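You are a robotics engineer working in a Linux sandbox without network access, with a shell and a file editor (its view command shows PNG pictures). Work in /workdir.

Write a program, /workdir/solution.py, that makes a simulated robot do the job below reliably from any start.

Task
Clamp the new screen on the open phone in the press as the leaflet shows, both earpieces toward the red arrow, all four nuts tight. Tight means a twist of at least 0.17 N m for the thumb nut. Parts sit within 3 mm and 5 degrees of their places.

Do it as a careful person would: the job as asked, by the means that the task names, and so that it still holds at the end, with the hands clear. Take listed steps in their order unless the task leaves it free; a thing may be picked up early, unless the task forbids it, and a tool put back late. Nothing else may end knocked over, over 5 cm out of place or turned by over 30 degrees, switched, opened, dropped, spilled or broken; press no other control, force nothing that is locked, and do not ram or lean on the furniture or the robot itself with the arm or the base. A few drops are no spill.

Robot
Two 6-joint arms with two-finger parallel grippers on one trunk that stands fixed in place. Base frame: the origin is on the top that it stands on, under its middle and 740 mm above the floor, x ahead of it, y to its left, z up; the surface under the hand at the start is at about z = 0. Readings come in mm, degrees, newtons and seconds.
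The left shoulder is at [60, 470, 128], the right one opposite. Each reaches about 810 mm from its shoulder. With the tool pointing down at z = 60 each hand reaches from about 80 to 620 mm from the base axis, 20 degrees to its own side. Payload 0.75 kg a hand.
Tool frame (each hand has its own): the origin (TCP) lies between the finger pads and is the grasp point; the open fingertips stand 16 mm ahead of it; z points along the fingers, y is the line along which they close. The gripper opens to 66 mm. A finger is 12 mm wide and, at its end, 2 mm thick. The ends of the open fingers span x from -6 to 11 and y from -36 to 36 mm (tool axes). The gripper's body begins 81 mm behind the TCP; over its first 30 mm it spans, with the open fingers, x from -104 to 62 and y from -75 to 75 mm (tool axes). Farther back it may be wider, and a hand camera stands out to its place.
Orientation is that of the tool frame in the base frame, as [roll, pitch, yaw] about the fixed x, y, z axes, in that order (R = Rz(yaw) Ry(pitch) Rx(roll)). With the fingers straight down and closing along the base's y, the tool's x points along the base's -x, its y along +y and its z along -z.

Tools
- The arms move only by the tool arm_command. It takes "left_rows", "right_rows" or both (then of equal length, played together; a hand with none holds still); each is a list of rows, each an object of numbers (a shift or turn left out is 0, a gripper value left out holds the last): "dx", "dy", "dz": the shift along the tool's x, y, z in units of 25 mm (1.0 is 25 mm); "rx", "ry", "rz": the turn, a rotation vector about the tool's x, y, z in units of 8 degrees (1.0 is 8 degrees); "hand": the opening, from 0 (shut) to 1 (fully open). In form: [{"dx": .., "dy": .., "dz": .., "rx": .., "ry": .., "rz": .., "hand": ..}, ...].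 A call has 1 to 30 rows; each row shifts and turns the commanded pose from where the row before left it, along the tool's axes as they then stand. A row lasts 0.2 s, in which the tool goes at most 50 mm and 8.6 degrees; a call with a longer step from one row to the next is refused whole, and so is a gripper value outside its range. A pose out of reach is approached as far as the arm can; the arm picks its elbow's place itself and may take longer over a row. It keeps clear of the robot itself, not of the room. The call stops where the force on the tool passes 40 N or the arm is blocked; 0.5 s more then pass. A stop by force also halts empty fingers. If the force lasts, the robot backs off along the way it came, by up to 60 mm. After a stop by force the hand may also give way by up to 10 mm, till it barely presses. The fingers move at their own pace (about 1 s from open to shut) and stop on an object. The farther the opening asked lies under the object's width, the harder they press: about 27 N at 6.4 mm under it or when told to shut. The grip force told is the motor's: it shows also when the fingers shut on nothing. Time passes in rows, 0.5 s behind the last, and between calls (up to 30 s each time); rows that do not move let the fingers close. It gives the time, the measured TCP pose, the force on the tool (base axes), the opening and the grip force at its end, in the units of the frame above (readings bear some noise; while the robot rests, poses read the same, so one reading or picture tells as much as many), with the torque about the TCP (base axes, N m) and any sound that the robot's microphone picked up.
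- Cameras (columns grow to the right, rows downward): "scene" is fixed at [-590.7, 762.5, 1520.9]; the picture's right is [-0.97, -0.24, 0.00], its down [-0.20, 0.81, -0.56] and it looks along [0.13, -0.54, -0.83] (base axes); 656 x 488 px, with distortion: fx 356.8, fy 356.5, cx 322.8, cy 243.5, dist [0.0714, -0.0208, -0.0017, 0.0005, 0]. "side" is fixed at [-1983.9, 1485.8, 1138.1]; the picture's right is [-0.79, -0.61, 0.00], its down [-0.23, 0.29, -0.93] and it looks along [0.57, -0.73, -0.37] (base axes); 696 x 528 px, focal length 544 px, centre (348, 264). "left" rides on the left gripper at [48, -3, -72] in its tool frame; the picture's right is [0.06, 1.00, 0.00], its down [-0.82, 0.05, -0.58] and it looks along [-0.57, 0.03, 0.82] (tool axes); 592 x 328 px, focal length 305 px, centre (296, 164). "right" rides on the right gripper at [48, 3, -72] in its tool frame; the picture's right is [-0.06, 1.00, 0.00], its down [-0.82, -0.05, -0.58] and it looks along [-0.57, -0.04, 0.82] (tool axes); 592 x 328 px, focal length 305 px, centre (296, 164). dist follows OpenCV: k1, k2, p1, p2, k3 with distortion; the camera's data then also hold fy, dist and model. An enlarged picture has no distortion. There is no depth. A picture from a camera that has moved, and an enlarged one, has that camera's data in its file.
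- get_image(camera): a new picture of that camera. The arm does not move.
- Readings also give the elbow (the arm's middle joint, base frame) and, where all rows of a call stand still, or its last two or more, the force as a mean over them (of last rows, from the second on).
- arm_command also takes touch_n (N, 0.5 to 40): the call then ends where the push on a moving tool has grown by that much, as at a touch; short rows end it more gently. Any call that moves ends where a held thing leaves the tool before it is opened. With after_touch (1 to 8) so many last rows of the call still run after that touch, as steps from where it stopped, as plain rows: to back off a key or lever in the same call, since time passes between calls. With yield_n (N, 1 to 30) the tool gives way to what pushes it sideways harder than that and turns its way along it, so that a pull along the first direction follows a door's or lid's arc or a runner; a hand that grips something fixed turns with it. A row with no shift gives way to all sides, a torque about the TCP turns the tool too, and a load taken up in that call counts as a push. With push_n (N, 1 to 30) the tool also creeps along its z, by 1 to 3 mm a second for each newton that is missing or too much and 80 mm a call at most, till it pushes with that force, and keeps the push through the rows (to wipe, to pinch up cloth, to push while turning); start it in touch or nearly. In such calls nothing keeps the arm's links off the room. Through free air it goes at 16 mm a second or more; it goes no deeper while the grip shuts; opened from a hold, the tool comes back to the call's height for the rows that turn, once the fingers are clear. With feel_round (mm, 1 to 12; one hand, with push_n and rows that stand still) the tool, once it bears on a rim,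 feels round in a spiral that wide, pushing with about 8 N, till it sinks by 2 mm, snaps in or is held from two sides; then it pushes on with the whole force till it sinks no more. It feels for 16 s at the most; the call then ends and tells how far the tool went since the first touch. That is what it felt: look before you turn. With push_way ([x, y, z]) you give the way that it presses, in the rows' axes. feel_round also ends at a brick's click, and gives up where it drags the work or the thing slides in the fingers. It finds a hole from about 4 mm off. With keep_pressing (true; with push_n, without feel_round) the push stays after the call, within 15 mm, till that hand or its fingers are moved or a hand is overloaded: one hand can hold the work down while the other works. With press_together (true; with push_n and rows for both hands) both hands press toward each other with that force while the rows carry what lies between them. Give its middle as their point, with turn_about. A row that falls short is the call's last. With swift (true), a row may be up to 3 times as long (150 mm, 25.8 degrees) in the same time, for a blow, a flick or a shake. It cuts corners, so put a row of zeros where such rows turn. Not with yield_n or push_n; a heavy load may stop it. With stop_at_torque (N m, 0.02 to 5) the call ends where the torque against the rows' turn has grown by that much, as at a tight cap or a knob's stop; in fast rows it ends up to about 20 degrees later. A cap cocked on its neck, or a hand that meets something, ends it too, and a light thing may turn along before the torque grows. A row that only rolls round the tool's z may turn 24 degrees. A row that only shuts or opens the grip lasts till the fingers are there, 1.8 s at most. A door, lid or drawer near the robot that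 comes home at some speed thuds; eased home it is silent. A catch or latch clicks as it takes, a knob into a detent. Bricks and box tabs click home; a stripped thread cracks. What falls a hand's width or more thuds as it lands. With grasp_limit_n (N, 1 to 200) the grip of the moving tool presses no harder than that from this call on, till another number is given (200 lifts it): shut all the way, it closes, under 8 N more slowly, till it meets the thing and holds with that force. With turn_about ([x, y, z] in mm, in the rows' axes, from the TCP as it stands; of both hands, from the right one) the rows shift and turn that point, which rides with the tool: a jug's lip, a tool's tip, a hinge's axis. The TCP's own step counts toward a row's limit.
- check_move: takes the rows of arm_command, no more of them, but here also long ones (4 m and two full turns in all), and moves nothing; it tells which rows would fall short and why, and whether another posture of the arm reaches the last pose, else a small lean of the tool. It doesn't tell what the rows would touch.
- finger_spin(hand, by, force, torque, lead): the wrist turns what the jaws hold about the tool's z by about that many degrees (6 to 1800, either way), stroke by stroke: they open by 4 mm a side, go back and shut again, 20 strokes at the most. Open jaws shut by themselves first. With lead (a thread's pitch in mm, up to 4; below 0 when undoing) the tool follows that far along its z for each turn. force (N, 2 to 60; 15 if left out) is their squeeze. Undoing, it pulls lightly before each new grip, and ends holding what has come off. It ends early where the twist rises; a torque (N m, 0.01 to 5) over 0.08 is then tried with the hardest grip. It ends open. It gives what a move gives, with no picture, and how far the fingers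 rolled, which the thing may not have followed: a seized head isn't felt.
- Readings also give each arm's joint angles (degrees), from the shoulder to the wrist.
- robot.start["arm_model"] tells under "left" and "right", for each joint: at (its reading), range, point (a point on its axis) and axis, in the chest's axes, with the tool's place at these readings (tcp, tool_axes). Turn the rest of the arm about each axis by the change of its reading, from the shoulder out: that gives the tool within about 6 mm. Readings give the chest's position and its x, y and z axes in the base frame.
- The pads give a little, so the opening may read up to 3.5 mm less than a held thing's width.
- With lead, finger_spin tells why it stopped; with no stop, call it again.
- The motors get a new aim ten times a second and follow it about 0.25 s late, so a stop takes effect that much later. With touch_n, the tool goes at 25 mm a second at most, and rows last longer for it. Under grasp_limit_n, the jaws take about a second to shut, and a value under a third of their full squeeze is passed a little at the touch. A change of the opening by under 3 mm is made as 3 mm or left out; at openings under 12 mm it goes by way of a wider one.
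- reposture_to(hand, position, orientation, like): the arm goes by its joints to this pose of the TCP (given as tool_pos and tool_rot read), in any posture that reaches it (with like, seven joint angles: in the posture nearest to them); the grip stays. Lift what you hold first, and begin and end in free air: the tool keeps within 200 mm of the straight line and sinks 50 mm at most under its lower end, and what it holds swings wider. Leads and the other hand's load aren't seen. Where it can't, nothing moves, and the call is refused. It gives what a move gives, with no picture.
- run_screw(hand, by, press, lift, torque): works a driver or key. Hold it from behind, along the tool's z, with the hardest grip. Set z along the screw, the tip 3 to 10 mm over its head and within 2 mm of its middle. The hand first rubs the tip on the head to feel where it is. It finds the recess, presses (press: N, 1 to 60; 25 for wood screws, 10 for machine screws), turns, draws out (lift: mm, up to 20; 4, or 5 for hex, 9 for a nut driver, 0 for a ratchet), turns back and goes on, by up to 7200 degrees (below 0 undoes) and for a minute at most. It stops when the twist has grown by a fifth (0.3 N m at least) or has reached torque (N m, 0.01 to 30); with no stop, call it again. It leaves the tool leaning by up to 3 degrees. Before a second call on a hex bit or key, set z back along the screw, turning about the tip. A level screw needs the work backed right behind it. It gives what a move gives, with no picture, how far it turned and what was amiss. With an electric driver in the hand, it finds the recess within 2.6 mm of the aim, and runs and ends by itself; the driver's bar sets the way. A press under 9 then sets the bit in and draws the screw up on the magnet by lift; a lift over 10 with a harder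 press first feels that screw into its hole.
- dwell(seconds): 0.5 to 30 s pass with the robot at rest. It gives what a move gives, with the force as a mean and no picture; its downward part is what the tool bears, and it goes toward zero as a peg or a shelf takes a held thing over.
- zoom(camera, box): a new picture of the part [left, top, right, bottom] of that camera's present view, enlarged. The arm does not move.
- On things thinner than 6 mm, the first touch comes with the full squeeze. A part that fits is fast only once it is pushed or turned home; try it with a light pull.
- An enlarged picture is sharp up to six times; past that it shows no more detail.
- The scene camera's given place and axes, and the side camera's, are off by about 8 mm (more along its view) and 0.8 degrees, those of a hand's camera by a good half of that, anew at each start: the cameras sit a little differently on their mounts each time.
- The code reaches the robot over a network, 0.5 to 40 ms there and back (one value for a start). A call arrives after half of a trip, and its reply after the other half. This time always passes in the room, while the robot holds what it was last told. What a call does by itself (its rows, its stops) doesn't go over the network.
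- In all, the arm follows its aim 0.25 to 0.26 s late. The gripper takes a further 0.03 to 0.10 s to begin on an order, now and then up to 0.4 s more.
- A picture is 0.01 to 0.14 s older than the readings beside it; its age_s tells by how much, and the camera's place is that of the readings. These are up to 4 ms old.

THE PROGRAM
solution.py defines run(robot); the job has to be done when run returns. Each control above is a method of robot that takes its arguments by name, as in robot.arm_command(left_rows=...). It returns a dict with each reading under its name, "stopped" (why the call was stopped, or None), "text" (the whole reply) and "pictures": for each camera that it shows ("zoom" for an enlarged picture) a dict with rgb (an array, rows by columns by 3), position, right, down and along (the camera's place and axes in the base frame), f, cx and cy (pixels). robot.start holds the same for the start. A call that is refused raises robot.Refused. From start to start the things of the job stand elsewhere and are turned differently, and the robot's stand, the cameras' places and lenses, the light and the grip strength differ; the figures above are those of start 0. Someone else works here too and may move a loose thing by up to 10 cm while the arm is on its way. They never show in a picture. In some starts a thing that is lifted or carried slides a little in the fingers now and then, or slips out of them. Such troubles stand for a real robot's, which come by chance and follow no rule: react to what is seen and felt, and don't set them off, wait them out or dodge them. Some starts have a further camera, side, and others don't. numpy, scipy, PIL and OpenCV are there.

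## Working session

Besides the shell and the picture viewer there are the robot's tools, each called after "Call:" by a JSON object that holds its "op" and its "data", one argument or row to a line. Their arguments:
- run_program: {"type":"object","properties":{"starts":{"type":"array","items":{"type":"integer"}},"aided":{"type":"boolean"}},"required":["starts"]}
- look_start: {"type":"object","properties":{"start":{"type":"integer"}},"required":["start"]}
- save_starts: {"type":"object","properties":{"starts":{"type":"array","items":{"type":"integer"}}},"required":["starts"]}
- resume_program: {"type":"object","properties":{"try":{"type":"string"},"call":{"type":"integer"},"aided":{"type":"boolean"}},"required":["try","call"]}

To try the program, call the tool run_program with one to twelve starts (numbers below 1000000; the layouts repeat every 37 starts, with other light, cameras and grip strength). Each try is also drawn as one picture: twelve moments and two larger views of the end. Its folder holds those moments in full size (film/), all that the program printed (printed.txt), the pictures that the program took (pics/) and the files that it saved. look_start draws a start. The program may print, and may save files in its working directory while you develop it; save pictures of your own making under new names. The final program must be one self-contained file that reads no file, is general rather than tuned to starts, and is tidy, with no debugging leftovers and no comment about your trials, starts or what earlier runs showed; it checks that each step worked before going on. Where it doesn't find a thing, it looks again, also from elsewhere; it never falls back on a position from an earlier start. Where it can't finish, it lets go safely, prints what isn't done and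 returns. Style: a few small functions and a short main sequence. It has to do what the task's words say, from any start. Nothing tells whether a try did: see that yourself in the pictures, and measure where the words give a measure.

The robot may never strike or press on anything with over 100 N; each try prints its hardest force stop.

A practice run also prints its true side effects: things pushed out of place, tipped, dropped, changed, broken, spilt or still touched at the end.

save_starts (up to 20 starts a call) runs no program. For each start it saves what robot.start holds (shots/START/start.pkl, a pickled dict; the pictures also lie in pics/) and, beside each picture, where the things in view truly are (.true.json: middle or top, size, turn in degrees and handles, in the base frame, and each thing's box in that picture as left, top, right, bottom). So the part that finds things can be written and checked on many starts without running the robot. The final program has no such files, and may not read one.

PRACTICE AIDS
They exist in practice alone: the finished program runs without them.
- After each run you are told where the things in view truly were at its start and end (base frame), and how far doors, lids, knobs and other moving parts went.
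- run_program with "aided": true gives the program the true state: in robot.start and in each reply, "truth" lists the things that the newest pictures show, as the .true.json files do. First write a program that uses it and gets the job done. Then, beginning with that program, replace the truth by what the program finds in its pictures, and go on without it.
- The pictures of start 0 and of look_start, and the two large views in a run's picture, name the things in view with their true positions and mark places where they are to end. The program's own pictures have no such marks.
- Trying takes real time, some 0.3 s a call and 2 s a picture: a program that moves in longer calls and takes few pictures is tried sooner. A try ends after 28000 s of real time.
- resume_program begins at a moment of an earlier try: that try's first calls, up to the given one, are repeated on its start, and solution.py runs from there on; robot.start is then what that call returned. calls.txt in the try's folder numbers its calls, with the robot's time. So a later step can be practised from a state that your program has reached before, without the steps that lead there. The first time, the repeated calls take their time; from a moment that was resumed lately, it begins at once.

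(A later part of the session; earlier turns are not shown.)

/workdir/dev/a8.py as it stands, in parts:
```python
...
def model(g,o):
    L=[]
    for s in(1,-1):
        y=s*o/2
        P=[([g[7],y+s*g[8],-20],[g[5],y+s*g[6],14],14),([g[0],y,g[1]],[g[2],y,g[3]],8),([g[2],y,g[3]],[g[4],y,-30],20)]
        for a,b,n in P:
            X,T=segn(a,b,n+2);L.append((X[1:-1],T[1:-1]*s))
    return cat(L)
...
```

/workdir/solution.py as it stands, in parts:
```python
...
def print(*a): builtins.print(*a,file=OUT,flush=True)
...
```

```bash
cd /workdir; python3 - <<'E'
import cv2,numpy as np
a=cv2.imread('runs/009_start17/pics/155_left.png');b=cv2.imread('runs/004_start1/pics/049_right.png')
g=lambda x:cv2.resize(((x/255.)**.55*255).astype(np.uint8)[70:],None,fx=3,fy=3,interpolation=cv2.INTER_CUBIC)
cv2.imwrite('pics/m.png',np.vstack([g(a),g(b)]))
E
cat dev/a8.py | head -60
```

```text
import sys,pickle;sys.path.insert(0,'dev')
from v0 import *
np.set_printoptions(precision=2,suppress=True,linewidth=200)
D=[]
for s in range(20):
    d=pickle.load(open(f'shots/{s}/start.pkl','rb'))
    for h in('left','right'):
        v=V(d['pictures'][h]);R=Rot.from_euler('xyz',d[h+'_tool_rot'],degrees=True).as_matrix()
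        v.t=R.T@(v.t-d[h+'_tool_pos']);v.R=R.T@v.R;D.append(dict(v=v,R=v.R,t=v.t.copy(),o=d[h+'_opening'],s=s,h=h))
for h in('left','right'):
    print(h,np.mean([d['t'] for d in D if d['h']==h],0),np.std([d['t'] for d in D if d['h']==h],0),np.mean([d['R'] for d in D if d['h']==h],0).T.round(4).tolist())
# A(x,z) B(x,z) C(x at z=-30) E0(x,y at z=14) E1(x,y at z=-20)
g=np.array([5.5,16,-5,16,-23,6,1.2,17,13.])
def model(g,o):
    L=[]
    for s in(1,-1):
        y=s*o/2
        P=[([g[7],y+s*g[8],-20],[g[5],y+s*g[6],14],14),([g[0],y,g[1]],[g[2],y,g[3]],8),([g[2],y,g[3]],[g[4],y,-30],20)]
        for a,b,n in P:
            X,T=segn(a,b,n+2);L.append((X[1:-1],T[1:-1]*s))
    return cat(L)
def meas(d,g,r):
    v=d['v'];X,T=model(g,d['o']);uv=v.proj(X,d['R'],d['t']);t=v.proj(X+.1*T,d['R'],d['t'])-uv;t/=np.linalg.norm(t,axis=1)[:,None]
    n=np.c_[-t[:,1],t[:,0]];off,st=search(v,uv,n,np.ones((len(X),3))/3,r)
    ok=(st>4)&(uv>3).all(1)&(uv<[589,325]).all(1)
    return np.where(ok)[0],(uv+n*off[:,None])[ok],n[ok]
for d in D:
    v=d['v'];X,T=model(g,d['o']);gr=cv2.GaussianBlur(np.log(v.img.mean(2)+15),(0,0),2);best=(-1e9,)
    for dx in range(-14,15,1):
      for dy in range(-12,13,1):
       for dz in (-6,0,6):
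        t=v.t+[dx,dy,dz];uv=v.proj(X,v.R,t);tt=v.proj(X+.1*T,v.R,t)-uv;tt/=np.linalg.norm(tt,axis=1)[:,None];n=np.c_[-tt[:,1],tt[:,0]]
        a=np.clip(uv-4*n,0,[591,327]).astype(int);b=np.clip(uv+4*n,0,[591,327]).astype(int)
        sc=np.clip(gr[b[:,1],b[:,0]]-gr[a[:,1],a[:,0]],-.5,.7).sum()
        if sc>best[0]:best=(sc,t)
    d['t']=best[1]
from scipy.sparse import lil_matrix
x=np.r_[g,np.concatenate([np.r_[d['t']-d['v'].t,0,0,0] for d in D])]
for r in(10,6,4,3,3):
    ms=[meas(d,x[:9],r) for d in D]
    def f(x):
        out=[];X=model(x[:9],65.9)[0]
        for j,(d,m) in enumerate(zip(D,ms)):
            y=x[9+6*j:15+6*j];e=((d['v'].proj(X[m[0]],rv(np.radians(y[3:]))@d['v'].R,d['v'].t+y[:3])-m[1])*m[2]).sum(1)
            c=r/8;out.append(np.r_[np.sign(e)*c*np.sqrt(np.log1p((e/c)**2))/.3,y/[4,4,4,.5,.5,.5]])
        return np.concatenate(out)
    S=lil_matrix((len(f(x)),len(x)));S[:,:9]=1;o=0
    for j,m in enumerate(ms):S[o:o+len(m[0])+6,9+6*j:15+6*j]=1;o+=len(m[0])+6
    s=least_squares(f,x,jac_sparsity=S,x_scale='jac',max_nfev=40,tr_options=dict(atol=1e-10,btol=1e-10));x=s.x
    for j,d in enumerate(D):y=x[9+6*j:15+6*j];d['R']=rv(np.radians(y[3:]))@d['v'].R;d['t']=d['v'].t+y[:3]
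    print(x[:9],np.median(abs(s.fun))*.3)
Y=x[9:].reshape(-1,6);print('mean',Y.mean(0),'std',Y.std(0),'max',abs(Y).max(0))
for j,d in enumerate(D):
    if d['s'] in(0,4,9,17):print(d['s'],d['h'],Y[j],len(ms[j][0]))
```

View /workdir/pics/m.png

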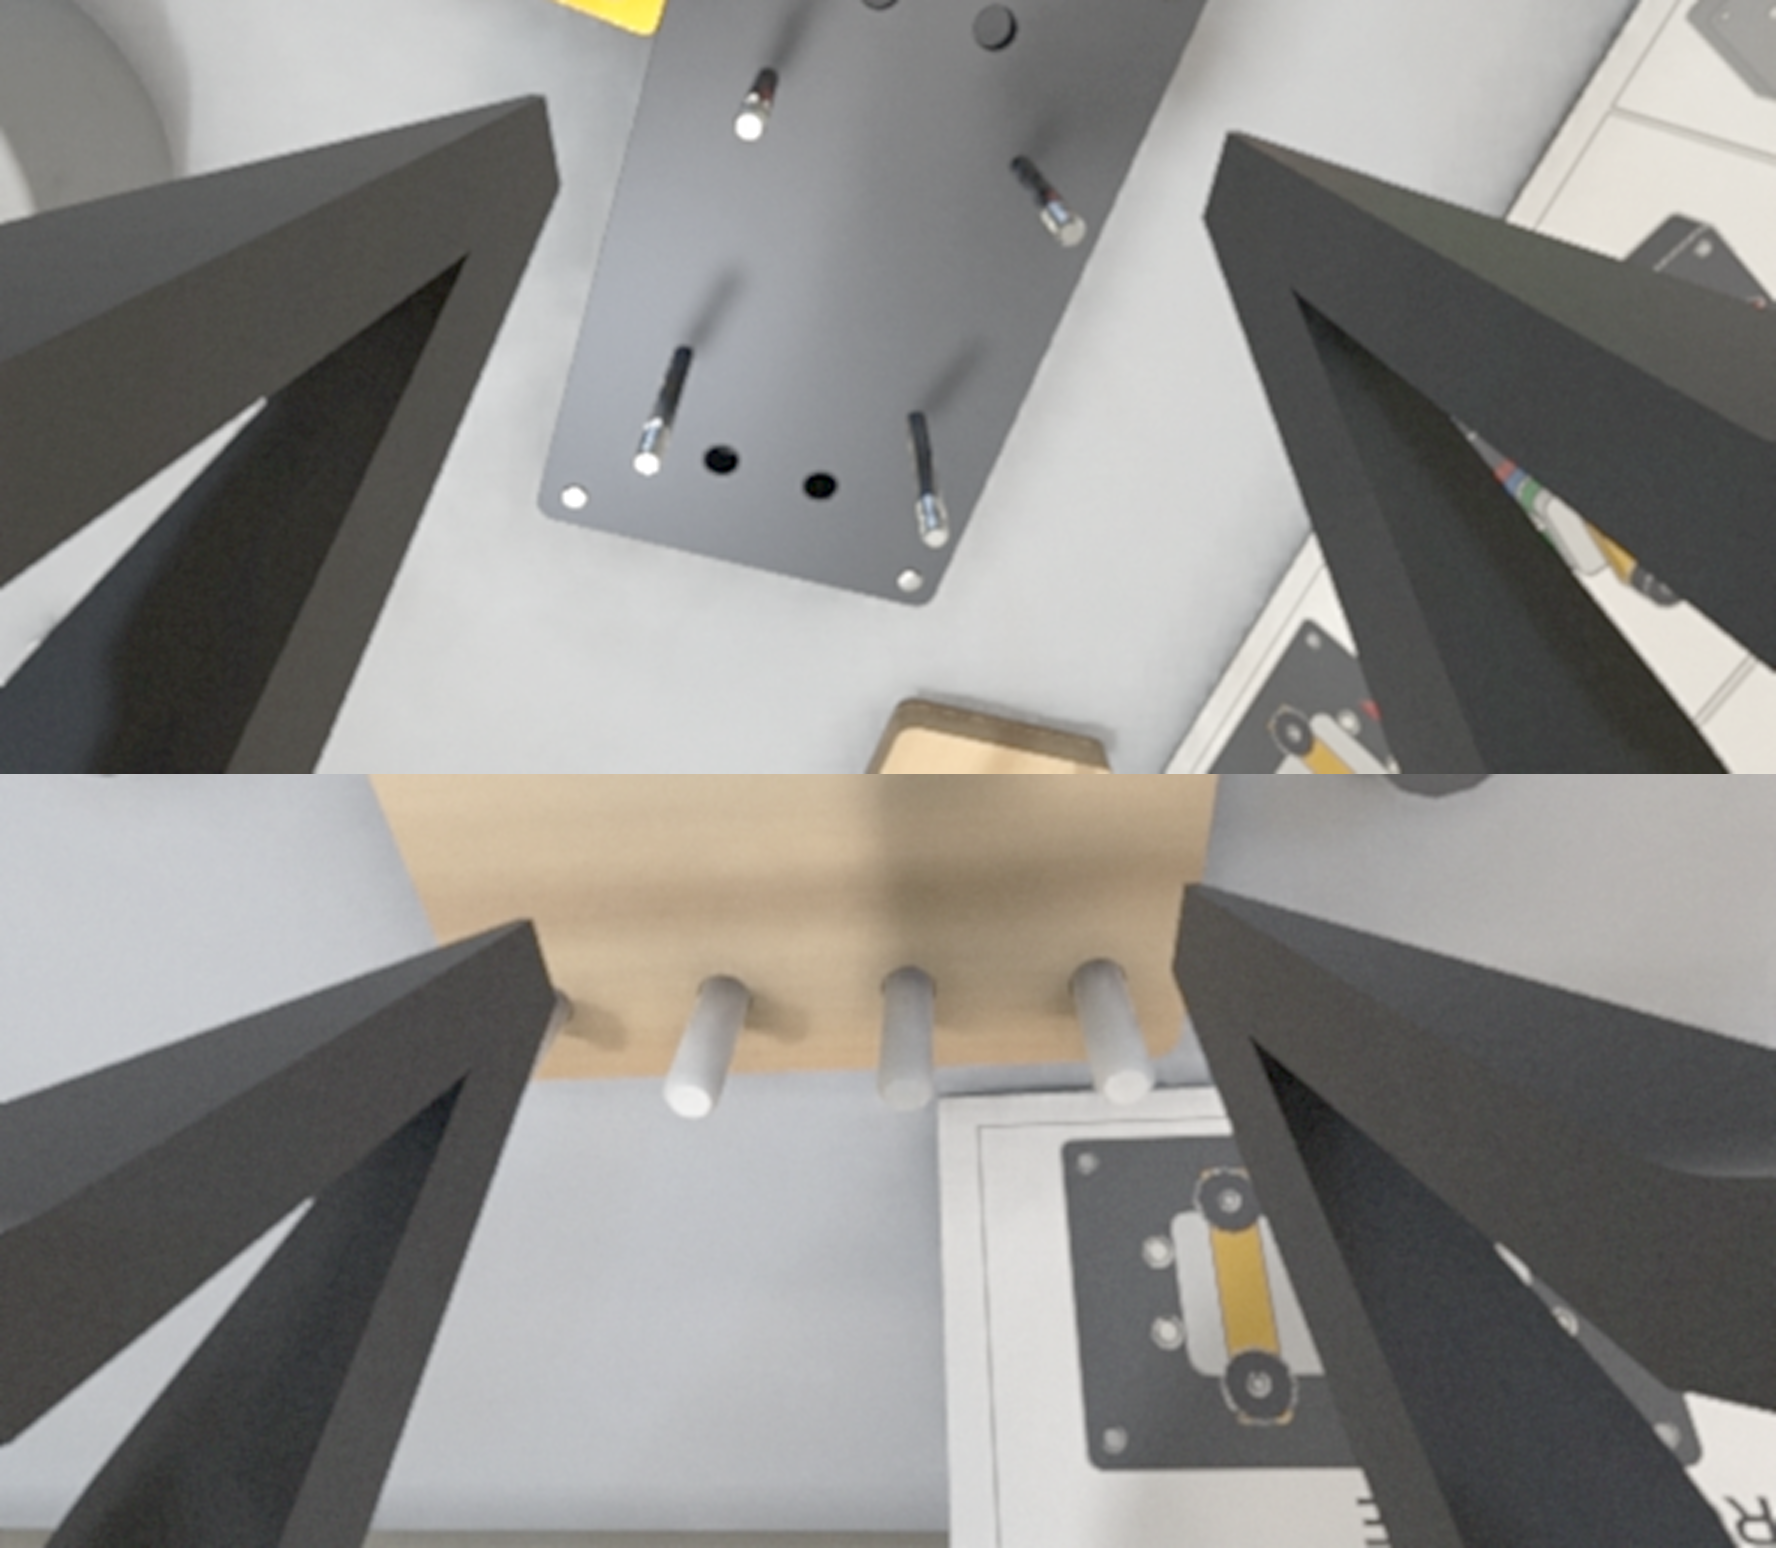

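```bash
mkdir -p /workdir/dev/src; cd /workdir/dev; cat > src/10_geometry.py <<'E'
"""Clamp a new screen on an open phone in the screen press.

Units are mm and degrees; a pose is a 4 x 4 matrix.  The pose of a thing is
that of the middle of its top face, with x along its length and z up.
"""
import itertools

import cv2
import numpy as np
from scipy.ndimage import gaussian_filter1d
from scipy.optimize import least_squares
from scipy.spatial.transform import Rotation

inv = np.linalg.inv
norm = np.linalg.norm


class Trouble(Exception):
    """A step did not work out."""


# ---------------------------------------------------------------- geometry

def pose(xyz=(0, 0, 0), turn=(0, 0, 0)):
    """The pose with this position and this rotation vector."""
    result = np.eye(4)
    result[:3, :3] = cv2.Rodrigues(np.radians(np.asarray(turn, float)))[0]
    result[:3, 3] = xyz
    return result


def flat(x=0, y=0, z=0, yaw=0):
    return pose((x, y, z), (0, 0, yaw))


def twist(frame):
    """Position and rotation vector of a pose, as six numbers."""
    return np.r_[frame[:3, 3], Rotation.from_matrix(frame[:3, :3]).as_rotvec(degrees=True)]


def apply(frame, points):
    return points @ frame[:3, :3].T + frame[:3, 3]


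def raised(frame, height):
    return flat(z=height) @ frame


def yaw_of(frame):
    return np.degrees(np.arctan2(frame[1, 0], frame[0, 0]))


def lean_of(frame):
    return np.degrees(np.arccos(np.clip(frame[2, 2], -1, 1)))


def apart(a, b):
    """Horizontal distance between two poses."""
    return norm(a[:2, 3] - b[:2, 3])


def unit(vectors):
    return vectors / (norm(vectors, axis=-1, keepdims=True) + 1e-12)


def about(axis, degrees):
    """Rotation matrices about one coordinate axis, for any array of angles."""
    angle = np.radians(degrees)
    i, j = (axis + 1) % 3, (axis + 2) % 3
    result = np.zeros(np.shape(angle) + (3, 3))
    result[..., axis, axis] = 1
    result[..., i, i] = result[..., j, j] = np.cos(angle)
    result[..., j, i] = np.sin(angle)
    result[..., i, j] = -np.sin(angle)
    return result


class Linkage:
    """Forward and inverse kinematics of one arm; both take arrays of cases."""

    def __init__(self, model, chest):
        shoulder, elbow, wrist = np.array(model['point'])[[1, 3, 5]]
        rise = elbow - shoulder
        self.shoulder = shoulder + chest
        self.upper, self.fore, self.hand = norm(rise), norm(wrist - elbow), norm(model['tcp'] - wrist)
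        ahead = rise @ about(2, model['at'][0])[:, 0]
        self.crank = np.degrees(np.arctan2(ahead, rise[2])) - model['at'][1]
        self.limits = np.delete(model['range'], 2, 0).T

    def forward(self, q):
        waist = about(2, q[..., 0])
        upper = waist @ about(1, q[..., 1] + self.crank)
        fore = waist @ about(1, q[..., 1] + q[..., 2] - 90)
        tool = fore @ about(0, q[..., 3]) @ about(1, q[..., 4]) @ about(0, q[..., 5]) @ about(1, 90)
        result = np.zeros(q.shape[:-1] + (4, 4))
        result[..., :3, :3], result[..., 3, 3] = tool, 1
        result[..., :3, 3] = (self.shoulder + self.upper * upper[..., 2]
                              + self.fore * fore[..., 0] + self.hand * tool[..., 2])
        return result

    def inverse(self, tool):
        x, y, z = np.moveaxis(tool[..., :3, 3] - self.hand * tool[..., :3, 2] - self.shoulder, -1, 0)
        cosine = (x * x + y * y + z * z - self.upper ** 2 - self.fore ** 2) / (2 * self.upper * self.fore)
        bend = np.arccos(np.clip(cosine, -1, 1))
        slope = (np.arctan2(np.hypot(x, y), z)
                 - np.arctan2(self.fore * np.sin(bend), self.upper + self.fore * np.cos(bend)))
        waist = np.arctan2(y, x)
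        fore = about(2, np.degrees(waist)) @ about(1, np.degrees(slope + bend) - 90)
        m = fore.swapaxes(-1, -2) @ tool[..., :3, :3] @ about(1, -90)
        q = np.stack([waist, slope, bend, np.arctan2(m[..., 1, 0], -m[..., 2, 0]),
                      np.arccos(np.clip(m[..., 0, 0], -1, 1)), np.arctan2(m[..., 0, 1], m[..., 0, 2])], -1)
        return np.degrees(q) + [0, -self.crank, self.crank, 0, 0, 0]
E
cat > a11.py <<'E'
import pickle
exec(open('src/10_geometry.py').read())
np.set_printoptions(precision=2,suppress=True,linewidth=200)
for s in (3,17,0):
  M,L,P,T=pickle.load(open(f'../runs/009_start{s}/log.pkl','rb'))
  for h in('left','right'):
    K=Linkage(M[h],np.array([0,0,128.]));print(K.shoulder,K.upper,K.fore,K.hand,K.crank)
    E=[];F=[]
    for l in L:
        if l[0]!=h:continue
        r=l[6];t=np.eye(4);t[:3,3]=r[h+'_tool_pos'];t[:3,:3]=Rotation.from_euler('xyz',r[h+'_tool_rot'],degrees=True).as_matrix()
        q=K.inverse(t);E.append(q-l[4]);F.append(twist(inv(t)@K.forward(q)))
    print(np.mean(E,0),np.std(E,0),np.abs(F).max())
    m=[]
    for r,p,hh in P:
        if hh!=h:continue
        t=np.eye(4);t[:3,3]=r[h+'_tool_pos'];t[:3,:3]=Rotation.from_euler('xyz',r[h+'_tool_rot'],degrees=True).as_matrix()
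        c=np.eye(4);c[:3,3]=p['position'];c[:3,:3]=np.array([p['right'],p['down'],p['along']]).T
        m.append(twist(inv(t)@c))
    print('  mount',np.mean(m,0),np.std(m,0),[p['age_s'] for r,p,hh in P if hh==h][:5])
E
python3 a11.py
```

```text
[ 60. 470. 128.] 305.9020921798346 299.9351429892802 199.7156478596507 -17.862556961046305
[-90.32  29.09 -29.08   0.78  -0.06  10.17] [24.39  0.04  0.05  8.84  0.05 55.19] 1.9895196601282805e-13
  mount [ 47.65  -3.41 -71.96 -28.07 -26.46  83.62] [0.87 0.46 0.38 0.05 0.05 0.04] [0.131, 0.129, 0.103, 0.101, 0.117]
[  60. -470.  128.] 305.91582175493966 300.04381346730014 199.71301910491465 11.212780442299977
[-0.   -0.02  0.04  0.01 -0.06  0.05] [0.04 0.04 0.07 0.04 0.06 0.05] 2.2737367544323206e-13
  mount [ 47.36   2.82 -71.72 -26.91 -28.5   90.19] [0.21 0.18 0.17 0.04 0.05 0.04] [0.119, 0.126, 0.1, 0.122, 0.127]
[ 60. 470. 128.] 305.84993052148957 299.970798578795 199.71264356569915 -33.70639654723954
[-98.03  44.92 -44.91  -1.    -0.05   8.58] [38.73  0.04  0.05  4.58  0.05 53.8 ] 2.2737367544323206e-13
  mount [ 46.62  -2.75 -72.01 -27.98 -26.45  83.73] [0.68 0.78 0.23 0.08 0.1  0.05] [0.031, 0.036, 0.051, 0.032, 0.038]
[  60. -470.  128.] 305.89581559740236 300.01674953242195 199.7128688893132 11.225905726438434
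[-0.   -0.01  0.02  0.01 -0.05  0.05] [0.04 0.04 0.05 0.04 0.05 0.05] 2.2737367544323206e-13
  mount [ 47.49   3.02 -71.86 -26.92 -28.58  90.31] [0.21 0.18 0.18 0.07 0.11 0.07] [0.051, 0.044, 0.05, 0.056, 0.028]
[ 60. 470. 128.] 305.9070937392593 299.9545798950234 199.71003980771724 11.22233879483288
[-91.41  -0.     0.01  -1.48  -0.05   5.6 ] [41.33  0.04  0.06  6.56  0.06 64.72] 2.1316282072803006e-13
  mount [ 48.01  -2.69 -71.87 -28.09 -26.46  83.69] [0.5  0.75 0.19 0.07 0.04 0.04] [0.022, 0.025, 0.023, 0.025, 0.033]
[  60. -470.  128.] 305.9208067457982 300.0610937792502 199.81131099114486 11.214783187345786
[ 0.01  0.01 -0.02 -0.03  0.04  0.06] [0.04 0.05 0.05 0.05 0.05 0.05] 2.2737367544323206e-13
  mount [ 47.45   2.9  -71.76 -26.85 -28.53  90.26] [0.18 0.22 0.2  0.05 0.05 0.04] [0.033, 0.039, 0.041, 0.04, 0.018]
```

```bash
cd /workdir/dev; python3 - <<'E'
import re
s=open('src/10_geometry.py').read()
s=s.replace("ahead = rise @ about(2, model['at'][0])[:, 0]","ahead = rise[:2] @ unit((wrist - shoulder)[:2])")
open('src/10_geometry.py','w').write(s)
E
cat > a11.py <<'E'
import pickle
exec(open('src/10_geometry.py').read())
np.set_printoptions(precision=2,suppress=True,linewidth=200)
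for s in (3,):
  M,L,P,T=pickle.load(open(f'../runs/009_start{s}/log.pkl','rb'))
  print(M['left'])
  for h in('left','right'):
    K=Linkage(M[h],np.array([0,0,128.]));print(K.shoulder,K.upper,K.fore,K.hand,K.crank)
    for r,p,hh in P:
        if hh!=h:continue
        t=np.eye(4);t[:3,3]=r[h+'_tool_pos'];t[:3,:3]=Rotation.from_euler('xyz',r[h+'_tool_rot'],degrees=True).as_matrix()
        c=np.eye(4);c[:3,3]=p['position'];c[:3,:3]=np.array([p['right'],p['down'],p['along']]).T
        print(twist(inv(t)@c),K.inverse(t),r[h+'_joint angles'],r['chest position'])
E
python3 a11.py
```

```text
{'at': [51.0, 12.61, 0.0, 71.34, 0.0, 96.79, 50.94], 'range': [[-175.0, 175.0], [-104.0, 70.0], [0.0, 0.0], [2.0, 178.0], [-175.0, 175.0], [-105.0, 126.0], [-175.0, 175.0]], 'point': [[60.0, 470.0, -48.0], [60.0, 470.0, 0.0], [60.0, 470.0, 0.0], [137.8, 373.9, 279.8], [262.9, 219.3, 300.9], [325.5, 142.1, 311.4], [324.7, 143.1, 206.7]], 'axis': [[0.0, 0.0, -1.0], [0.7772, 0.6293, 0.0], [0.0, 0.0, 0.0], [0.7772, 0.6293, 0.0], [-0.6258, 0.7729, -0.1053], [0.7772, 0.6293, 0.0], [0.0082, -0.0102, 0.9999]], 'slides': [False, False, False, False, False, False, False], 'tcp': [324.0, 144.1, 111.7], 'tool_axes': [[-1.0, 0.0002, 0.0074], [0.0003, 0.9999, 0.0102], [-0.0074, 0.0102, -0.9999]]}
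[ 60. 470. 128.] 305.9020921798346 299.9351429892802 199.7156478596507 11.23084672635634
[ 48.64  -3.36 -71.44 -28.02 -26.36  83.59] [-54.09  32.11  62.01  -7.12  87.46 -85.91] [54.0, 32.1, 0.0, 62.0, 7.2, 87.4, 85.8] [0.0, 0.0, 128.0]
[ 48.17  -3.88 -71.78 -28.1  -26.47  83.6 ] [-60.56  11.05  92.37   4.03  70.79 -26.95] [60.6, 11.0, 0.0, 92.4, -4.0, 70.8, 26.9] [0.0, 0.0, 128.0]
[ 48.84  -3.56 -71.55 -28.15 -26.38  83.56] [-57.18  40.29  43.31  -9.24 100.53 -70.38] [57.2, 40.3, 0.0, 43.3, 9.2, 100.6, 70.4] [0.0, 0.0, 128.0]
[ 47.22  -3.99 -71.95 -28.06 -26.52  83.61] [-51.87  11.91  92.74  -2.89  68.25  17.86] [51.9, 11.9, 0.0, 92.7, 2.9, 68.3, -17.9] [0.0, 0.0, 128.0]
[ 46.7   -3.62 -71.56 -28.05 -26.54  83.68] [-44.7   17.85  84.95  -6.81  71.77  47.96] [44.7, 17.8, 0.0, 85.0, 6.8, 71.8, -48.1] [0.0, 0.0, 128.0]
[ 46.42  -2.65 -71.81 -28.02 -26.53  83.65] [-42.14  38.6   43.78  -5.64 100.03 104.44] [42.2, 38.5, 0.0, 43.9, 5.6, 100.0, -104.5] [0.0, 0.0, 128.0]
[ 46.41  -3.63 -71.95 -28.14 -26.44  83.57] [-46.64  31.11  63.38  -1.41  87.88  78.36] [46.6, 31.1, 0.0, 63.4, 1.4, 87.8, -78.4] [0.0, 0.0, 128.0]
[ 48.41  -3.67 -71.39 -28.   -26.41  83.56] [-50.46  45.04  44.57 -13.62 100.34 -56.17] [50.4, 45.1, 0.0, 44.5, 13.7, 100.4, 56.1] [0.0, 0.0, 128.0]
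[ 48.37  -3.19 -72.62 -28.09 -26.49  83.61] [-79.3   28.36  65.45  17.66  88.32 -89.44] [79.3, 28.3, 0.0, 65.5, -17.6, 88.3, 89.4] [0.0, 0.0, 128.0]
[ 48.54  -3.38 -72.08 -28.05 -26.43  83.66] [-81.88  12.12  89.34  20.78  76.28 -80.33] [81.9, 12.1, 0.0, 89.4, -20.7, 76.3, 80.3] [0.0, 0.0, 128.0]
[ 47.53  -3.8  -72.33 -27.97 -26.41  83.69] [-54.44  33.55  52.53  -0.98 106.58  -4.9 ] [54.4, 33.6, 0.0, 52.4, 1.0, 106.7, 4.8] [0.0, 0.0, 128.0]
[ 48.31  -3.79 -72.25 -28.08 -26.48  83.57] [-71.53  21.22  83.36  17.67  70.35 -69.4 ] [71.5, 21.2, 0.0, 83.3, -17.6, 70.3, 69.3] [0.0, 0.0, 128.0]
[ 46.81  -2.61 -72.54 -28.08 -26.51  83.67] [-62.74  33.61  53.44  20.64  93.19  92.03] [62.7, 33.6, 0.0, 53.4, -20.7, 93.2, -92.1] [0.0, 0.0, 128.0]
[ 46.72  -2.6  -72.18 -28.11 -26.48  83.65] [-61.21  33.81  51.87  17.27  93.61  96.81] [61.2, 33.8, 0.0, 52.0, -17.3, 93.5, -96.9] [0.0, 0.0, 128.0]
[  60. -470.  128.] 305.91582175493966 300.04381346730014 199.71301910491465 11.212780301110598
[ 47.22   2.79 -71.85 -26.99 -28.49  90.16] [ 43.25  22.4   82.22  18.58  65.63 -62.06] [43.2, 22.4, 0.0, 82.2, 18.6, 65.7, -62.1] [0.0, 0.0, 128.0]
[ 47.42   2.66 -71.93 -26.89 -28.57  90.12] [58.3  17.01 92.47  4.05 51.32 -9.52] [58.3, 17.0, 0.0, 92.5, 4.0, 51.4, -9.6] [0.0, 0.0, 128.0]
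[ 47.77   2.76 -71.57 -26.99 -28.51  90.13] [ 51.15  43.01  47.6   11.26  85.14 -66.36] [51.1, 43.0, 0.0, 47.7, 11.3, 85.1, -66.4] [0.0, 0.0, 128.0]
[ 47.51   3.01 -71.59 -26.87 -28.6   90.23] [66.1  30.41 70.62 -6.12 71.71 33.35] [66.1, 30.4, 0.0, 70.6, -6.2, 71.7, 33.4] [0.0, 0.0, 128.0]
[ 47.27   2.84 -71.47 -26.9  -28.47  90.21] [ 72.99  26.77  70.3  -11.63  78.69  59.61] [73.0, 26.8, 0.0, 70.3, -11.6, 78.7, 59.5] [0.0, 0.0, 128.0]
[ 47.4    2.71 -72.04 -26.9  -28.43  90.19] [62.95 34.61 50.55 -0.58 93.24 16.51] [62.9, 34.6, 0.0, 50.5, -0.5, 93.3, 16.4] [0.0, 0.0, 128.0]
[ 47.41   2.96 -71.9  -26.89 -28.52  90.23] [70.87 30.82 62.3  -9.6  81.83 51.61] [70.9, 30.8, 0.0, 62.3, -9.6, 81.9, 51.5] [0.0, 0.0, 128.0]
[ 47.21   2.98 -71.72 -26.93 -28.49  90.17] [65.95 34.11 60.72 -8.76 75.39 37.95] [65.9, 34.1, 0.0, 60.7, -8.7, 75.4, 37.9] [0.0, 0.0, 128.0]
[ 46.88   3.01 -71.68 -26.89 -28.42  90.19] [ 55.11  37.54  46.9    3.14  90.53 -27.05] [55.1, 37.6, 0.0, 46.7, 3.1, 90.7, -27.1] [0.0, 0.0, 128.0]
[ 47.65   2.75 -71.63 -26.94 -28.53  90.22] [63.95 14.89 83.38 -4.14 71.78 18.86] [63.9, 14.9, 0.0, 83.4, -4.1, 71.7, 18.8] [0.0, 0.0, 128.0]
[ 47.4    2.32 -71.5  -26.9  -28.47  90.13] [ 42.48  41.43  45.04  17.34  92.75 -83.42] [42.5, 41.5, 0.0, 45.0, 17.3, 92.7, -83.5] [0.0, 0.0, 128.0]
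[ 47.41   2.93 -71.86 -26.92 -28.51  90.26] [ 41.36  43.41  42.45  18.73  93.04 -83.12] [41.4, 43.4, 0.0, 42.4, 18.7, 93.1, -83.1] [0.0, 0.0, 128.0]
[ 47.24   2.93 -71.79 -26.85 -28.52  90.17] [ 53.42  45.18  39.93   3.88  92.28 -46.17] [53.4, 45.2, 0.0, 39.9, 3.8, 92.3, -46.2] [0.0, 0.0, 128.0]
[ 47.28   2.78 -71.61 -26.94 -28.49  90.2 ] [64.26 21.03 86.2  -8.05 58.05 25.17] [64.2, 21.0, 0.0, 86.2, -8.0, 58.1, 25.0] [0.0, 0.0, 128.0]
```

```bash
cd /workdir/dev; cat > src/20_edges.py <<'E'


# ---------------------------------------------------------------- fitting shapes to pictures

class View:
    """A picture of a hand camera, with the readings that it was taken at."""

    def __init__(self, arm, picture):
        self.arm, self.q, self.opening = arm, arm.q, arm.opening
        self.rgb = picture['rgb'].astype(np.float32)
        self.f, self.centre = picture['f'], np.array([picture['cx'], picture['cy']])
        self.size = np.array(self.rgb.shape[1::-1])
        self.place()

    def place(self):
        """Set the camera's pose by the arm's present calibration, and mask the fingers."""
        self.tool = self.arm.links.forward(self.q + self.arm.offsets)
        self.pose = self.tool @ self.arm.mount
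        self.free = np.ones(self.rgb.shape[:2], np.uint8)
        for side in (1, -1):
            self.hide(apply(self.tool, (FINGER_HULL + [0, self.opening / 2, 0]) * [1, side, 1]))

    def hide(self, corners):
        hull = cv2.convexHull(self.project(corners).round().astype(np.int32))
        cv2.fillConvexPoly(self.free, hull, 0)
        cv2.polylines(self.free, [hull], True, 0, 5)

    def project(self, points):
        local = (points - self.pose[:3, 3]) @ self.pose[:3, :3]
        return local[..., :2] / np.maximum(local[..., 2:], 5) * self.f + self.centre

    def shows(self, pixels):
        at = np.clip(pixels, 3, self.size - 4)
        return (at == pixels).all(-1) & (self.free[at[..., 1].astype(int), at[..., 0].astype(int)] > 0)


def sample(image, pixels):
    grid = (pixels - .5).astype(np.float32)
    return cv2.remap(image, grid[..., 0], grid[..., 1], cv2.INTER_LINEAR, borderMode=cv2.BORDER_REPLICATE)


def outline_in(view, shape, frame):
    """Where a shape's edges should show: points, pixels, outward normals and colour steps."""
    points, tangents, outward, tints = np.split(shape(apply(inv(frame), view.pose[:3, 3])), 4, 1)
    pixels, ahead, outside = (view.project(apply(frame, points + .1 * d)) for d in (0, tangents, outward))
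    normals = unit(ahead - pixels)[:, ::-1] * [1, -1]
    normals *= np.sign(((outside - pixels) * normals).sum(1, keepdims=True))
    seen = view.shows(pixels)
    return points[seen], pixels[seen], normals[seen], tints[seen]


def edge_strength(view, pixels, normals, tints, reach):
    """Colour profiles across the expected edges, and how well each step in them matches."""
    steps = np.arange(-reach, reach + .01, .5)
    across = pixels[:, None] + steps[:, None] * normals[:, None]
    along = normals[:, None, ::-1] * [1, -1]
    profile = sum(sample(view.rgb, across + k * along) for k in (-1.2, 0, 1.2)) / 3
    slope = gaussian_filter1d(profile, 1.6, axis=1, order=1, mode='nearest') * 2
    signed = (slope * tints[:, None]).sum(2)
    strength = np.where(tints.any(1, keepdims=True), signed, norm(slope, axis=2) / 1.7)
    return steps, profile, slope, strength / np.sqrt(profile.mean(2) / 100 + .2)


def find_edges(view, pixels, normals, tints, reach):
    """For each expected edge: how far along its normal it lies, and whether one was found."""
    steps, profile, slope, strength = edge_strength(view, pixels, normals, tints, reach + 2)
    peaks = (strength >= np.roll(strength, 1, 1)) & (strength >= np.roll(strength, -1, 1))
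    best = (np.sqrt(np.maximum(strength, 0)) * peaks * np.exp(-(steps / reach) ** 2)).argmax(1)
    each = np.arange(len(best))
    light = ((profile / 255) ** GAMMA * slope[each, best][:, None]).sum(2)  # blur is even only in linear light
    rise = gaussian_filter1d(light, 1.6, axis=1, order=1, mode='nearest')
    top = np.where(abs(np.arange(len(steps)) - best[:, None]) <= 2, rise, -np.inf).argmax(1).clip(1, len(steps) - 2)
    a, b, c = (rise[each, top + k] for k in (-1, 0, 1))
    shift = steps[top] + .5 * np.clip(.5 * (a - c) / np.minimum(a - 2 * b + c, -1e-9), -1, 1)
    return shift, strength[each, best] > FAINTEST_EDGE


class Fit:
    """A shape's pose fitted to its edges in some views, starting from a guess.

    doubt is the guess's spread along and about the shape's own axes.
    """

    def __init__(self, shape, guess, views, doubt, reaches=(6, 4, 2.5, 2)):
        self.pose, self.match, self.count = guess, 0, 0
        prior = np.diag(1 / np.asarray(doubt, float) ** 2)
        self.information = prior
        for reach in reaches:
            rows = np.vstack([self.equations(shape, view, reach) for view in views])
            if len(rows) < 12:
                return
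            slopes, shifts, found = rows[:, :6], rows[:, 6], rows[:, 7]
            moved, step = twist(inv(guess) @ self.pose), np.zeros(6)
            for width in reach * np.array([.7, .5, .35, .25, .2]):
                weights = found / (1 + ((shifts - slopes @ step) / width) ** 2) ** 2 / (EDGE_NOISE * reach / 2) ** 2
                self.information = slopes.T @ (slopes * weights[:, None]) + prior
                step = np.linalg.solve(self.information, slopes.T @ (weights * shifts) - prior @ moved)
            self.pose = self.pose @ pose(step[:3], step[3:])
        self.count = (found * (abs(shifts - slopes @ step) < .9)).sum()
        self.match = self.count / len(rows)

    def equations(self, shape, view, reach):
        points, pixels, normals, tints = outline_in(view, shape, self.pose)
        if not len(points):
            return np.zeros((0, 8))
        nudged = [view.project(apply(self.pose @ pose(d[:3], d[3:]), points)) for d in np.eye(6) * .01]
        slopes = ((np.array(nudged) - pixels) * normals).sum(2).T * 100
        return np.c_[(slopes, *find_edges(view, pixels, normals, tints, reach))]

    def spread(self):
        return np.sqrt(np.diag(inv(self.information)))


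def best_shift(shape, guess, views, spans, steps):
    """The pose that lays a shape on the strongest edges, out of a grid around a guess."""
    axes = [np.arange(-span, span + 1e-6, step) for span, step in zip(spans, steps)]
    grid = np.stack(np.meshgrid(*axes), -1).reshape(-1, 6)
    score = np.zeros(len(grid))
    for view in views:
        points, pixels, normals, tints = outline_in(view, shape, guess)
        if len(points):
            nudged = [view.project(apply(guess @ pose(d[:3], d[3:]), points)) for d in np.eye(6) * .01]
            shifts = grid @ ((np.array(nudged) - pixels) * normals).sum(2) * 100
            reach = min(np.ceil(abs(shifts).max()) + 2, 60)
            strength = np.clip(edge_strength(view, pixels, normals, tints, reach)[3], 0, 4 * FAINTEST_EDGE)
            strength = gaussian_filter1d(strength, 2, axis=1)
            at = np.clip(2 * (shifts + reach) + .5, 0, 4 * reach).astype(int)
            score += strength[np.arange(len(points)), at].sum(1)
    best = grid[score.argmax()]
    return guess @ pose(best[:3], best[3:])
E
cat > src/15_shapes.py <<'E'


# ---------------------------------------------------------------- what the things look like
# A shape takes the eye's place in the thing's frame and gives the edges that show from there:
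# rows of point, tangent, outward direction and colour step from inside to outside (zero: any).

GAMMA, FAINTEST_EDGE, EDGE_NOISE = 2.4, 2.5, .8
ANY, DARK, RED = np.zeros(3), np.ones(3) / 3, np.array([-1, .5, .5])
UP = np.array([0, 0, 1.])

PRESS_TOP, STUD_HEIGHT = 16, 52.4
HOLES = [(y, x) for y in (66.8, -66.8) for x in (14.5, -14.5)]
STUDS = [(y, x) for y in (38.3, -38.3) for x in (32.8, -32.8)]
SCREWS = [(y, x) for y in (90, -90) for x in (50, -50)]
ARROW = np.array([[80, -16, 1.5], [96, 0, 1.5], [80, 16, 1.5]])
FINGER_HULL = np.array([[x, y, z] for z, xs, ys in ((16, (-6, 6), (0, 2)), (-45, (-31, 26), (0, 22)))
                        for x in xs for y in ys], float)


def edges(points, tangents, outward, tint):
    return np.hstack(np.broadcast_arrays(points, tangents, outward, tint))


def line(a, b, count, outward=None, tint=ANY):
    a, b = np.array(a, float), np.array(b, float)
    points = a + (np.arange(count)[:, None] + 1) / (count + 1) * (b - a)
    return edges(points, unit(b - a), np.cross(unit(b - a), UP) if outward is None else outward, tint)


def arc(centre, radius, count, tint=ANY, start=0, sweep=360):
    turns = about(2, start + (np.arange(count) + .5) / count * sweep)
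    return edges(centre + radius * turns[:, :, 0], turns[:, :, 1], turns[:, :, 0], tint)


def oblong(length, width, radius, pitch, tint=ANY):
    """A rectangle with round corners."""
    parts = []
    for quarter, (a, b) in enumerate([(length / 2, width / 2), (width / 2, length / 2)] * 2):
        turn = about(2, 90 * quarter)
        parts += [line(turn @ [a, radius - b, 0], turn @ [a, b - radius, 0], int(2 * (b - radius) / pitch), tint=tint),
                  arc(turn @ [a - radius, b - radius, 0], radius, int(radius / pitch + 1), tint, 90 * quarter, 90)]
    return np.vstack(parts)


def facing(rim, eye):
    """Which edges of a top face have their side wall turned to the eye."""
    return ((eye - rim[:, :3]) * rim[:, 6:9]).sum(1) > 0


def lowered(rim, depth):
    return rim - np.eye(12)[2] * depth


PRESS_RIM = oblong(200, 120, 6.5, 4, DARK)
PRESS_MARKS = np.vstack([arc((*at, 0), 5.6, 14, DARK) for at in HOLES]
                        + [arc((*at, 1.1), 2.7, 8, -DARK) for at in SCREWS]
                        + [line(ARROW[i - 1], ARROW[i], 8, tint=RED) for i in range(3)])


def press_shape(eye):
    return np.vstack([PRESS_RIM[~facing(PRESS_RIM, eye)], PRESS_MARKS])


FINGER = [5.5, 16, -5, 16, -23, 6, 1.2, 17, 13.]


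def finger_shape(opening):
    g = FINGER
    one = np.vstack([line((g[7], g[8], -20), (g[5], g[6], 14), 14, [1, 0, 0], DARK),
                     line((g[0], 0, g[1]), (g[2], 0, g[3]), 10, [0, -1, 0], DARK),
                     line((g[2], 0, g[3]), (g[4], 0, -30), 20, [0, -1, 0], DARK)]) + np.eye(12)[1] * opening / 2
    both = np.vstack([one, one * np.r_[[1, -1, 1] * 3, 1, 1, 1]])
    return lambda eye: both
E
cat > lib.py <<'E'
import glob,pickle,os,sys,time
_d=os.path.dirname(os.path.abspath(__file__))
for _f in sorted(glob.glob(_d+'/src/*.py')): exec(compile(open(_f).read(),_f,'exec'))
np.set_printoptions(precision=2,suppress=True,linewidth=200)
def draw(view,shape,frame,scale=2,im=None,col=(0,255,0),gamma=.7):
    if im is None: im=cv2.resize(((view.rgb[...,::-1]/255)**gamma*255).astype(np.uint8),None,fx=scale,fy=scale,interpolation=cv2.INTER_CUBIC)
    if shape is None: return im
    p,uv,n,t=outline_in(view,shape,frame)
    if len(p):
        s,ok=find_edges(view,uv,n,t,2)
        for a,b,c in zip(uv,s,ok): cv2.circle(im,tuple((a*scale-.5).round().astype(int).tolist()),1,col if c and abs(b)<.9 else (0,0,255),-1)
    return im
def sheet(ims,cols,path):
    h=max(i.shape[0] for i in ims);w=max(i.shape[1] for i in ims)
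    ims=[cv2.copyMakeBorder(i,0,h-i.shape[0],0,w-i.shape[1],0) for i in ims]
    ims=ims+[np.zeros_like(ims[0])]*(-len(ims)%cols)
    cv2.imwrite(path,np.vstack([np.hstack(ims[i:i+cols]) for i in range(0,len(ims),cols)]))
def rd(r,h):
    t=np.eye(4);t[:3,3]=r[h+'_tool_pos'];t[:3,:3]=Rotation.from_euler('xyz',r[h+'_tool_rot'],degrees=True).as_matrix();return t
E
cat > a12.py <<'E'
from lib import *
class A: pass
ALL=[]
for run,ss in (('009',(0,3,4,9,13,17)),):
  for s in ss:
    M,L,P,T=pickle.load(open(f'../runs/{run}_start{s}/log.pkl','rb'))
    c=np.array([t for t in T if t['name']=='new screen'][0]['centre'])*[1,1,0]+[-43,-219,16]
    for h in('right','left'):
        a=A();a.links=Linkage(M[h],np.array([0,0,128.]));a.offsets=np.zeros(6)
        a.mount=pose((47.6,-2.95,-71.7),(-28.07,-26.46,83.65)) if h=='left' else pose((47.6,2.9,-71.7),(-26.9,-28.5,90.2))
        vs=[]
        for r,p,hh in P:
            if hh!=h:continue
            a.q=a.links.inverse(rd(r,h));a.opening=r[h+'_opening'];vs.append(View(a,p))
        # fingers
        v=View(a,dict(p,rgb=np.mean([(x.rgb/255)**GAMMA for x in vs],0)**(1/GAMMA)*255));v.free[:]=1
        sh=finger_shape(66);t=time.time()
        g=best_shift(sh,v.tool,[v],(14,14,14,0,0,0),(1,1,2,1,1,1))
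        f=Fit(sh,g,[v],(20,20,20,.5,.5,.5));print(s,h,'fingers',twist(inv(v.tool)@f.pose),f.match,f.spread(),'%.2f'%(time.time()-t))
        a.fv=v;a.ff=f
        a.mount=inv(inv(v.tool)@f.pose)@a.mount
        fits=[];t=time.time()
        for v in vs:
            v.place();g=flat(*c,90)
            # coarse: image shift
            best=None
            for dx in range(-30,31,15):
              for dy in range(-30,31,15):
                f=Fit(press_shape,g@flat(dx,dy),[v],(30,30,20,5,5,5),(20,12,8,5,3,2))
                if best is None or f.count>best.count:best=f
            fits.append(best)
        print('   ',[(int(f.count),round(f.match,2)) for f in fits],'%.1f'%(time.time()-t))
        ALL.append(dict(s=s,h=h,a=a,vs=vs,fits=fits,c=c))
pickle.dump(ALL,open('cal009.pkl','wb'))
sheet([draw(d['a'].fv,sh,d['a'].ff.pose,1) for d in ALL],3,'../pics/m.png')
E
time python3 a12.py
```

```text
0 right fingers [ 0.41  7.03  2.09  0.04  0.01 -0.05] 0.18181818181818182 [0.19 0.22 0.46 0.45 0.44 0.29] 0.03
    [(156, np.float64(0.98)), (188, np.float64(0.99)), (224, np.float64(0.98)), (181, np.float64(0.97)), (219, np.float64(0.99)), (151, np.float64(0.96)), (99, np.float64(0.97)), (97, np.float64(0.94)), (98, np.float64(0.95)), (101, np.float64(0.98)), (87, np.float64(0.99)), (96, np.float64(0.99)), (80, np.float64(0.9)), (9, np.float64(0.1))] 5.2
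0 left fingers [ 0.75 -2.31 -1.49 -0.05  0.03  0.01] 0.3068181818181818 [0.16 0.17 0.16 0.34 0.48 0.28] 0.02
    [(171, np.float64(0.96)), (159, np.float64(0.99)), (231, np.float64(0.98)), (165, np.float64(0.94)), (145, np.float64(0.99)), (148, np.float64(0.97)), (175, np.float64(0.97)), (173, np.float64(0.94)), (169, np.float64(0.87)), (177, np.float64(0.95)), (150, np.float64(0.9)), (170, np.float64(0.99)), (150, np.float64(0.96)), (233, np.float64(0.99))] 5.4
3 right fingers [ 4.23 -2.54 -5.33 -0.05  0.07  0.03] 0.32954545454545453 [0.12 0.14 0.15 0.29 0.38 0.25] 0.03
    [(222, np.float64(0.94)), (150, np.float64(0.88)), (148, np.float64(0.95)), (140, np.float64(0.88)), (124, np.float64(0.84)), (171, np.float64(0.89)), (143, np.float64(0.9)), (153, np.float64(0.94)), (174, np.float64(0.92)), (151, np.float64(0.87)), (156, np.float64(0.92)), (166, np.float64(0.92)), (184, np.float64(0.94)), (123, np.float64(0.81))] 6.1
3 left fingers [-0.21  6.09  0.37 -0.08  0.05  0.04] 0.3181818181818182 [0.15 0.17 0.18 0.35 0.41 0.28] 0.03
    [(192, np.float64(0.96)), (150, np.float64(0.94)), (138, np.float64(0.93)), (160, np.float64(0.92)), (199, np.float64(0.92)), (145, np.float64(0.94)), (177, np.float64(0.93)), (153, np.float64(0.98)), (161, np.float64(0.92)), (162, np.float64(0.99)), (176, np.float64(0.96)), (129, np.float64(0.96)), (205, np.float64(0.98)), (208, np.float64(1.0))] 6.3
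4 right fingers [ 0.28  0.33  2.15 -0.09 -0.02  0.05] 0.23863636363636365 [0.21 0.17 0.42 0.33 0.47 0.29] 0.04
    [(214, np.float64(0.98)), (150, np.float64(0.97)), (175, np.float64(0.93)), (215, np.float64(0.96)), (166, np.float64(0.94)), (214, np.float64(0.96)), (185, np.float64(0.96)), (202, np.float64(0.93)), (176, np.float64(0.95)), (187, np.float64(0.94)), (147, np.float64(0.95)), (183, np.float64(0.96)), (213, np.float64(0.96)), (144, np.float64(0.96))] 6.1
4 left fingers [ 10.81   0.83 -10.16   0.05   0.01   0.01] 0.11494252873563218 [0.16 0.18 0.46 0.41 0.41 0.24] 0.03
    [(216, np.float64(0.95)), (224, np.float64(0.95)), (167, np.float64(0.93)), (166, np.float64(0.94)), (220, np.float64(0.96)), (187, np.float64(0.95)), (133, np.float64(0.88)), (137, np.float64(0.91)), (143, np.float64(0.95)), (144, np.float64(0.97)), (144, np.float64(0.97)), (136, np.float64(1.0)), (123, np.float64(0.92)), (141, np.float64(0.97))] 6.0
9 right fingers [13.22  3.14 -9.51  0.    0.01  0.01] 0.1511627906976744 [0.17 0.2  0.45 0.47 0.49 0.26] 0.03
    [(215, np.float64(0.97)), (140, np.float64(0.93)), (94, np.float64(0.95)), (212, np.float64(1.0)), (148, np.float64(0.99)), (159, np.float64(0.94)), (177, np.float64(0.99)), (178, np.float64(0.97)), (144, np.float64(0.95)), (189, np.float64(0.95)), (178, np.float64(0.96)), (125, np.float64(0.96)), (154, np.float64(0.95)), (176, np.float64(0.99))] 5.5
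9 left fingers [ 5.02 -6.   -6.12 -0.09 -0.02  0.09] 0.18181818181818182 [0.24 0.18 0.49 0.41 0.46 0.33] 0.03
    [(202, np.float64(0.99)), (197, np.float64(0.98)), (133, np.float64(0.94)), (253, np.float64(1.0)), (126, np.float64(0.99)), (148, np.float64(0.93)), (170, np.float64(0.99)), (146, np.float64(0.96)), (196, np.float64(0.98)), (151, np.float64(0.97)), (137, np.float64(0.98)), (166, np.float64(0.92)), (210, np.float64(1.0)), (170, np.float64(0.97))] 6.1
13 right fingers [ 0.2   0.45  0.19  0.06  0.08 -0.05] 0.2727272727272727 [0.14 0.22 0.18 0.43 0.43 0.28] 0.07
    [(186, np.float64(0.98)), (159, np.float64(0.92)), (145, np.float64(0.9)), (186, np.float64(0.95)), (110, np.float64(0.93)), (109, np.float64(0.92)), (89, np.float64(0.97)), (102, np.float64(0.97)), (114, np.float64(0.97)), (107, np.float64(0.96)), (106, np.float64(0.95)), (126, np.float64(0.91)), (117, np.float64(0.89)), (165, np.float64(0.96))] 5.4
13 left fingers [  9.64   2.06 -12.91  -0.05   0.03   0.09] 0.09411764705882353 [0.19 0.2  0.51 0.4  0.37 0.25] 0.03
    [(150, np.float64(0.88)), (176, np.float64(0.93)), (165, np.float64(0.87)), (136, np.float64(0.84)), (191, np.float64(0.88)), (172, np.float64(0.89)), (165, np.float64(0.89)), (206, np.float64(0.88)), (225, np.float64(0.95)), (91, np.float64(0.54)), (170, np.float64(0.91)), (220, np.float64(0.94)), (161, np.float64(0.86)), (151, np.float64(0.88))] 6.1
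17 right fingers [  9.38   1.91 -14.63  -0.01   0.01   0.03] 0.06097560975609756 [0.19 0.21 0.53 0.47 0.5  0.3 ] 0.02
    [(135, np.float64(0.93)), (112, np.float64(0.72)), (104, np.float64(0.92)), (75, np.float64(0.43)), (151, np.float64(0.97)), (188, np.float64(0.98)), (187, np.float64(0.93)), (169, np.float64(0.97)), (175, np.float64(0.92)), (180, np.float64(0.98)), (213, np.float64(0.88)), (183, np.float64(0.95)), (169, np.float64(0.86)), (227, np.float64(0.9))] 5.4
17 left fingers [ 3.85 -0.51 -5.57 -0.08  0.02  0.06] 0.3068181818181818 [0.15 0.17 0.15 0.33 0.48 0.28] 0.02
    [(147, np.float64(0.93)), (150, np.float64(0.96)), (255, np.float64(0.99)), (175, np.float64(0.97)), (186, np.float64(0.98)), (184, np.float64(0.99)), (120, np.float64(1.0)), (180, np.float64(0.95)), (160, np.float64(0.99)), (163, np.float64(0.96)), (168, np.float64(0.99)), (230, np.float64(0.97)), (137, np.float64(0.91)), (229, np.float64(0.97))] 5.4
real	1m11.889s
user	1m10.847s
sys	0m1.140s
```

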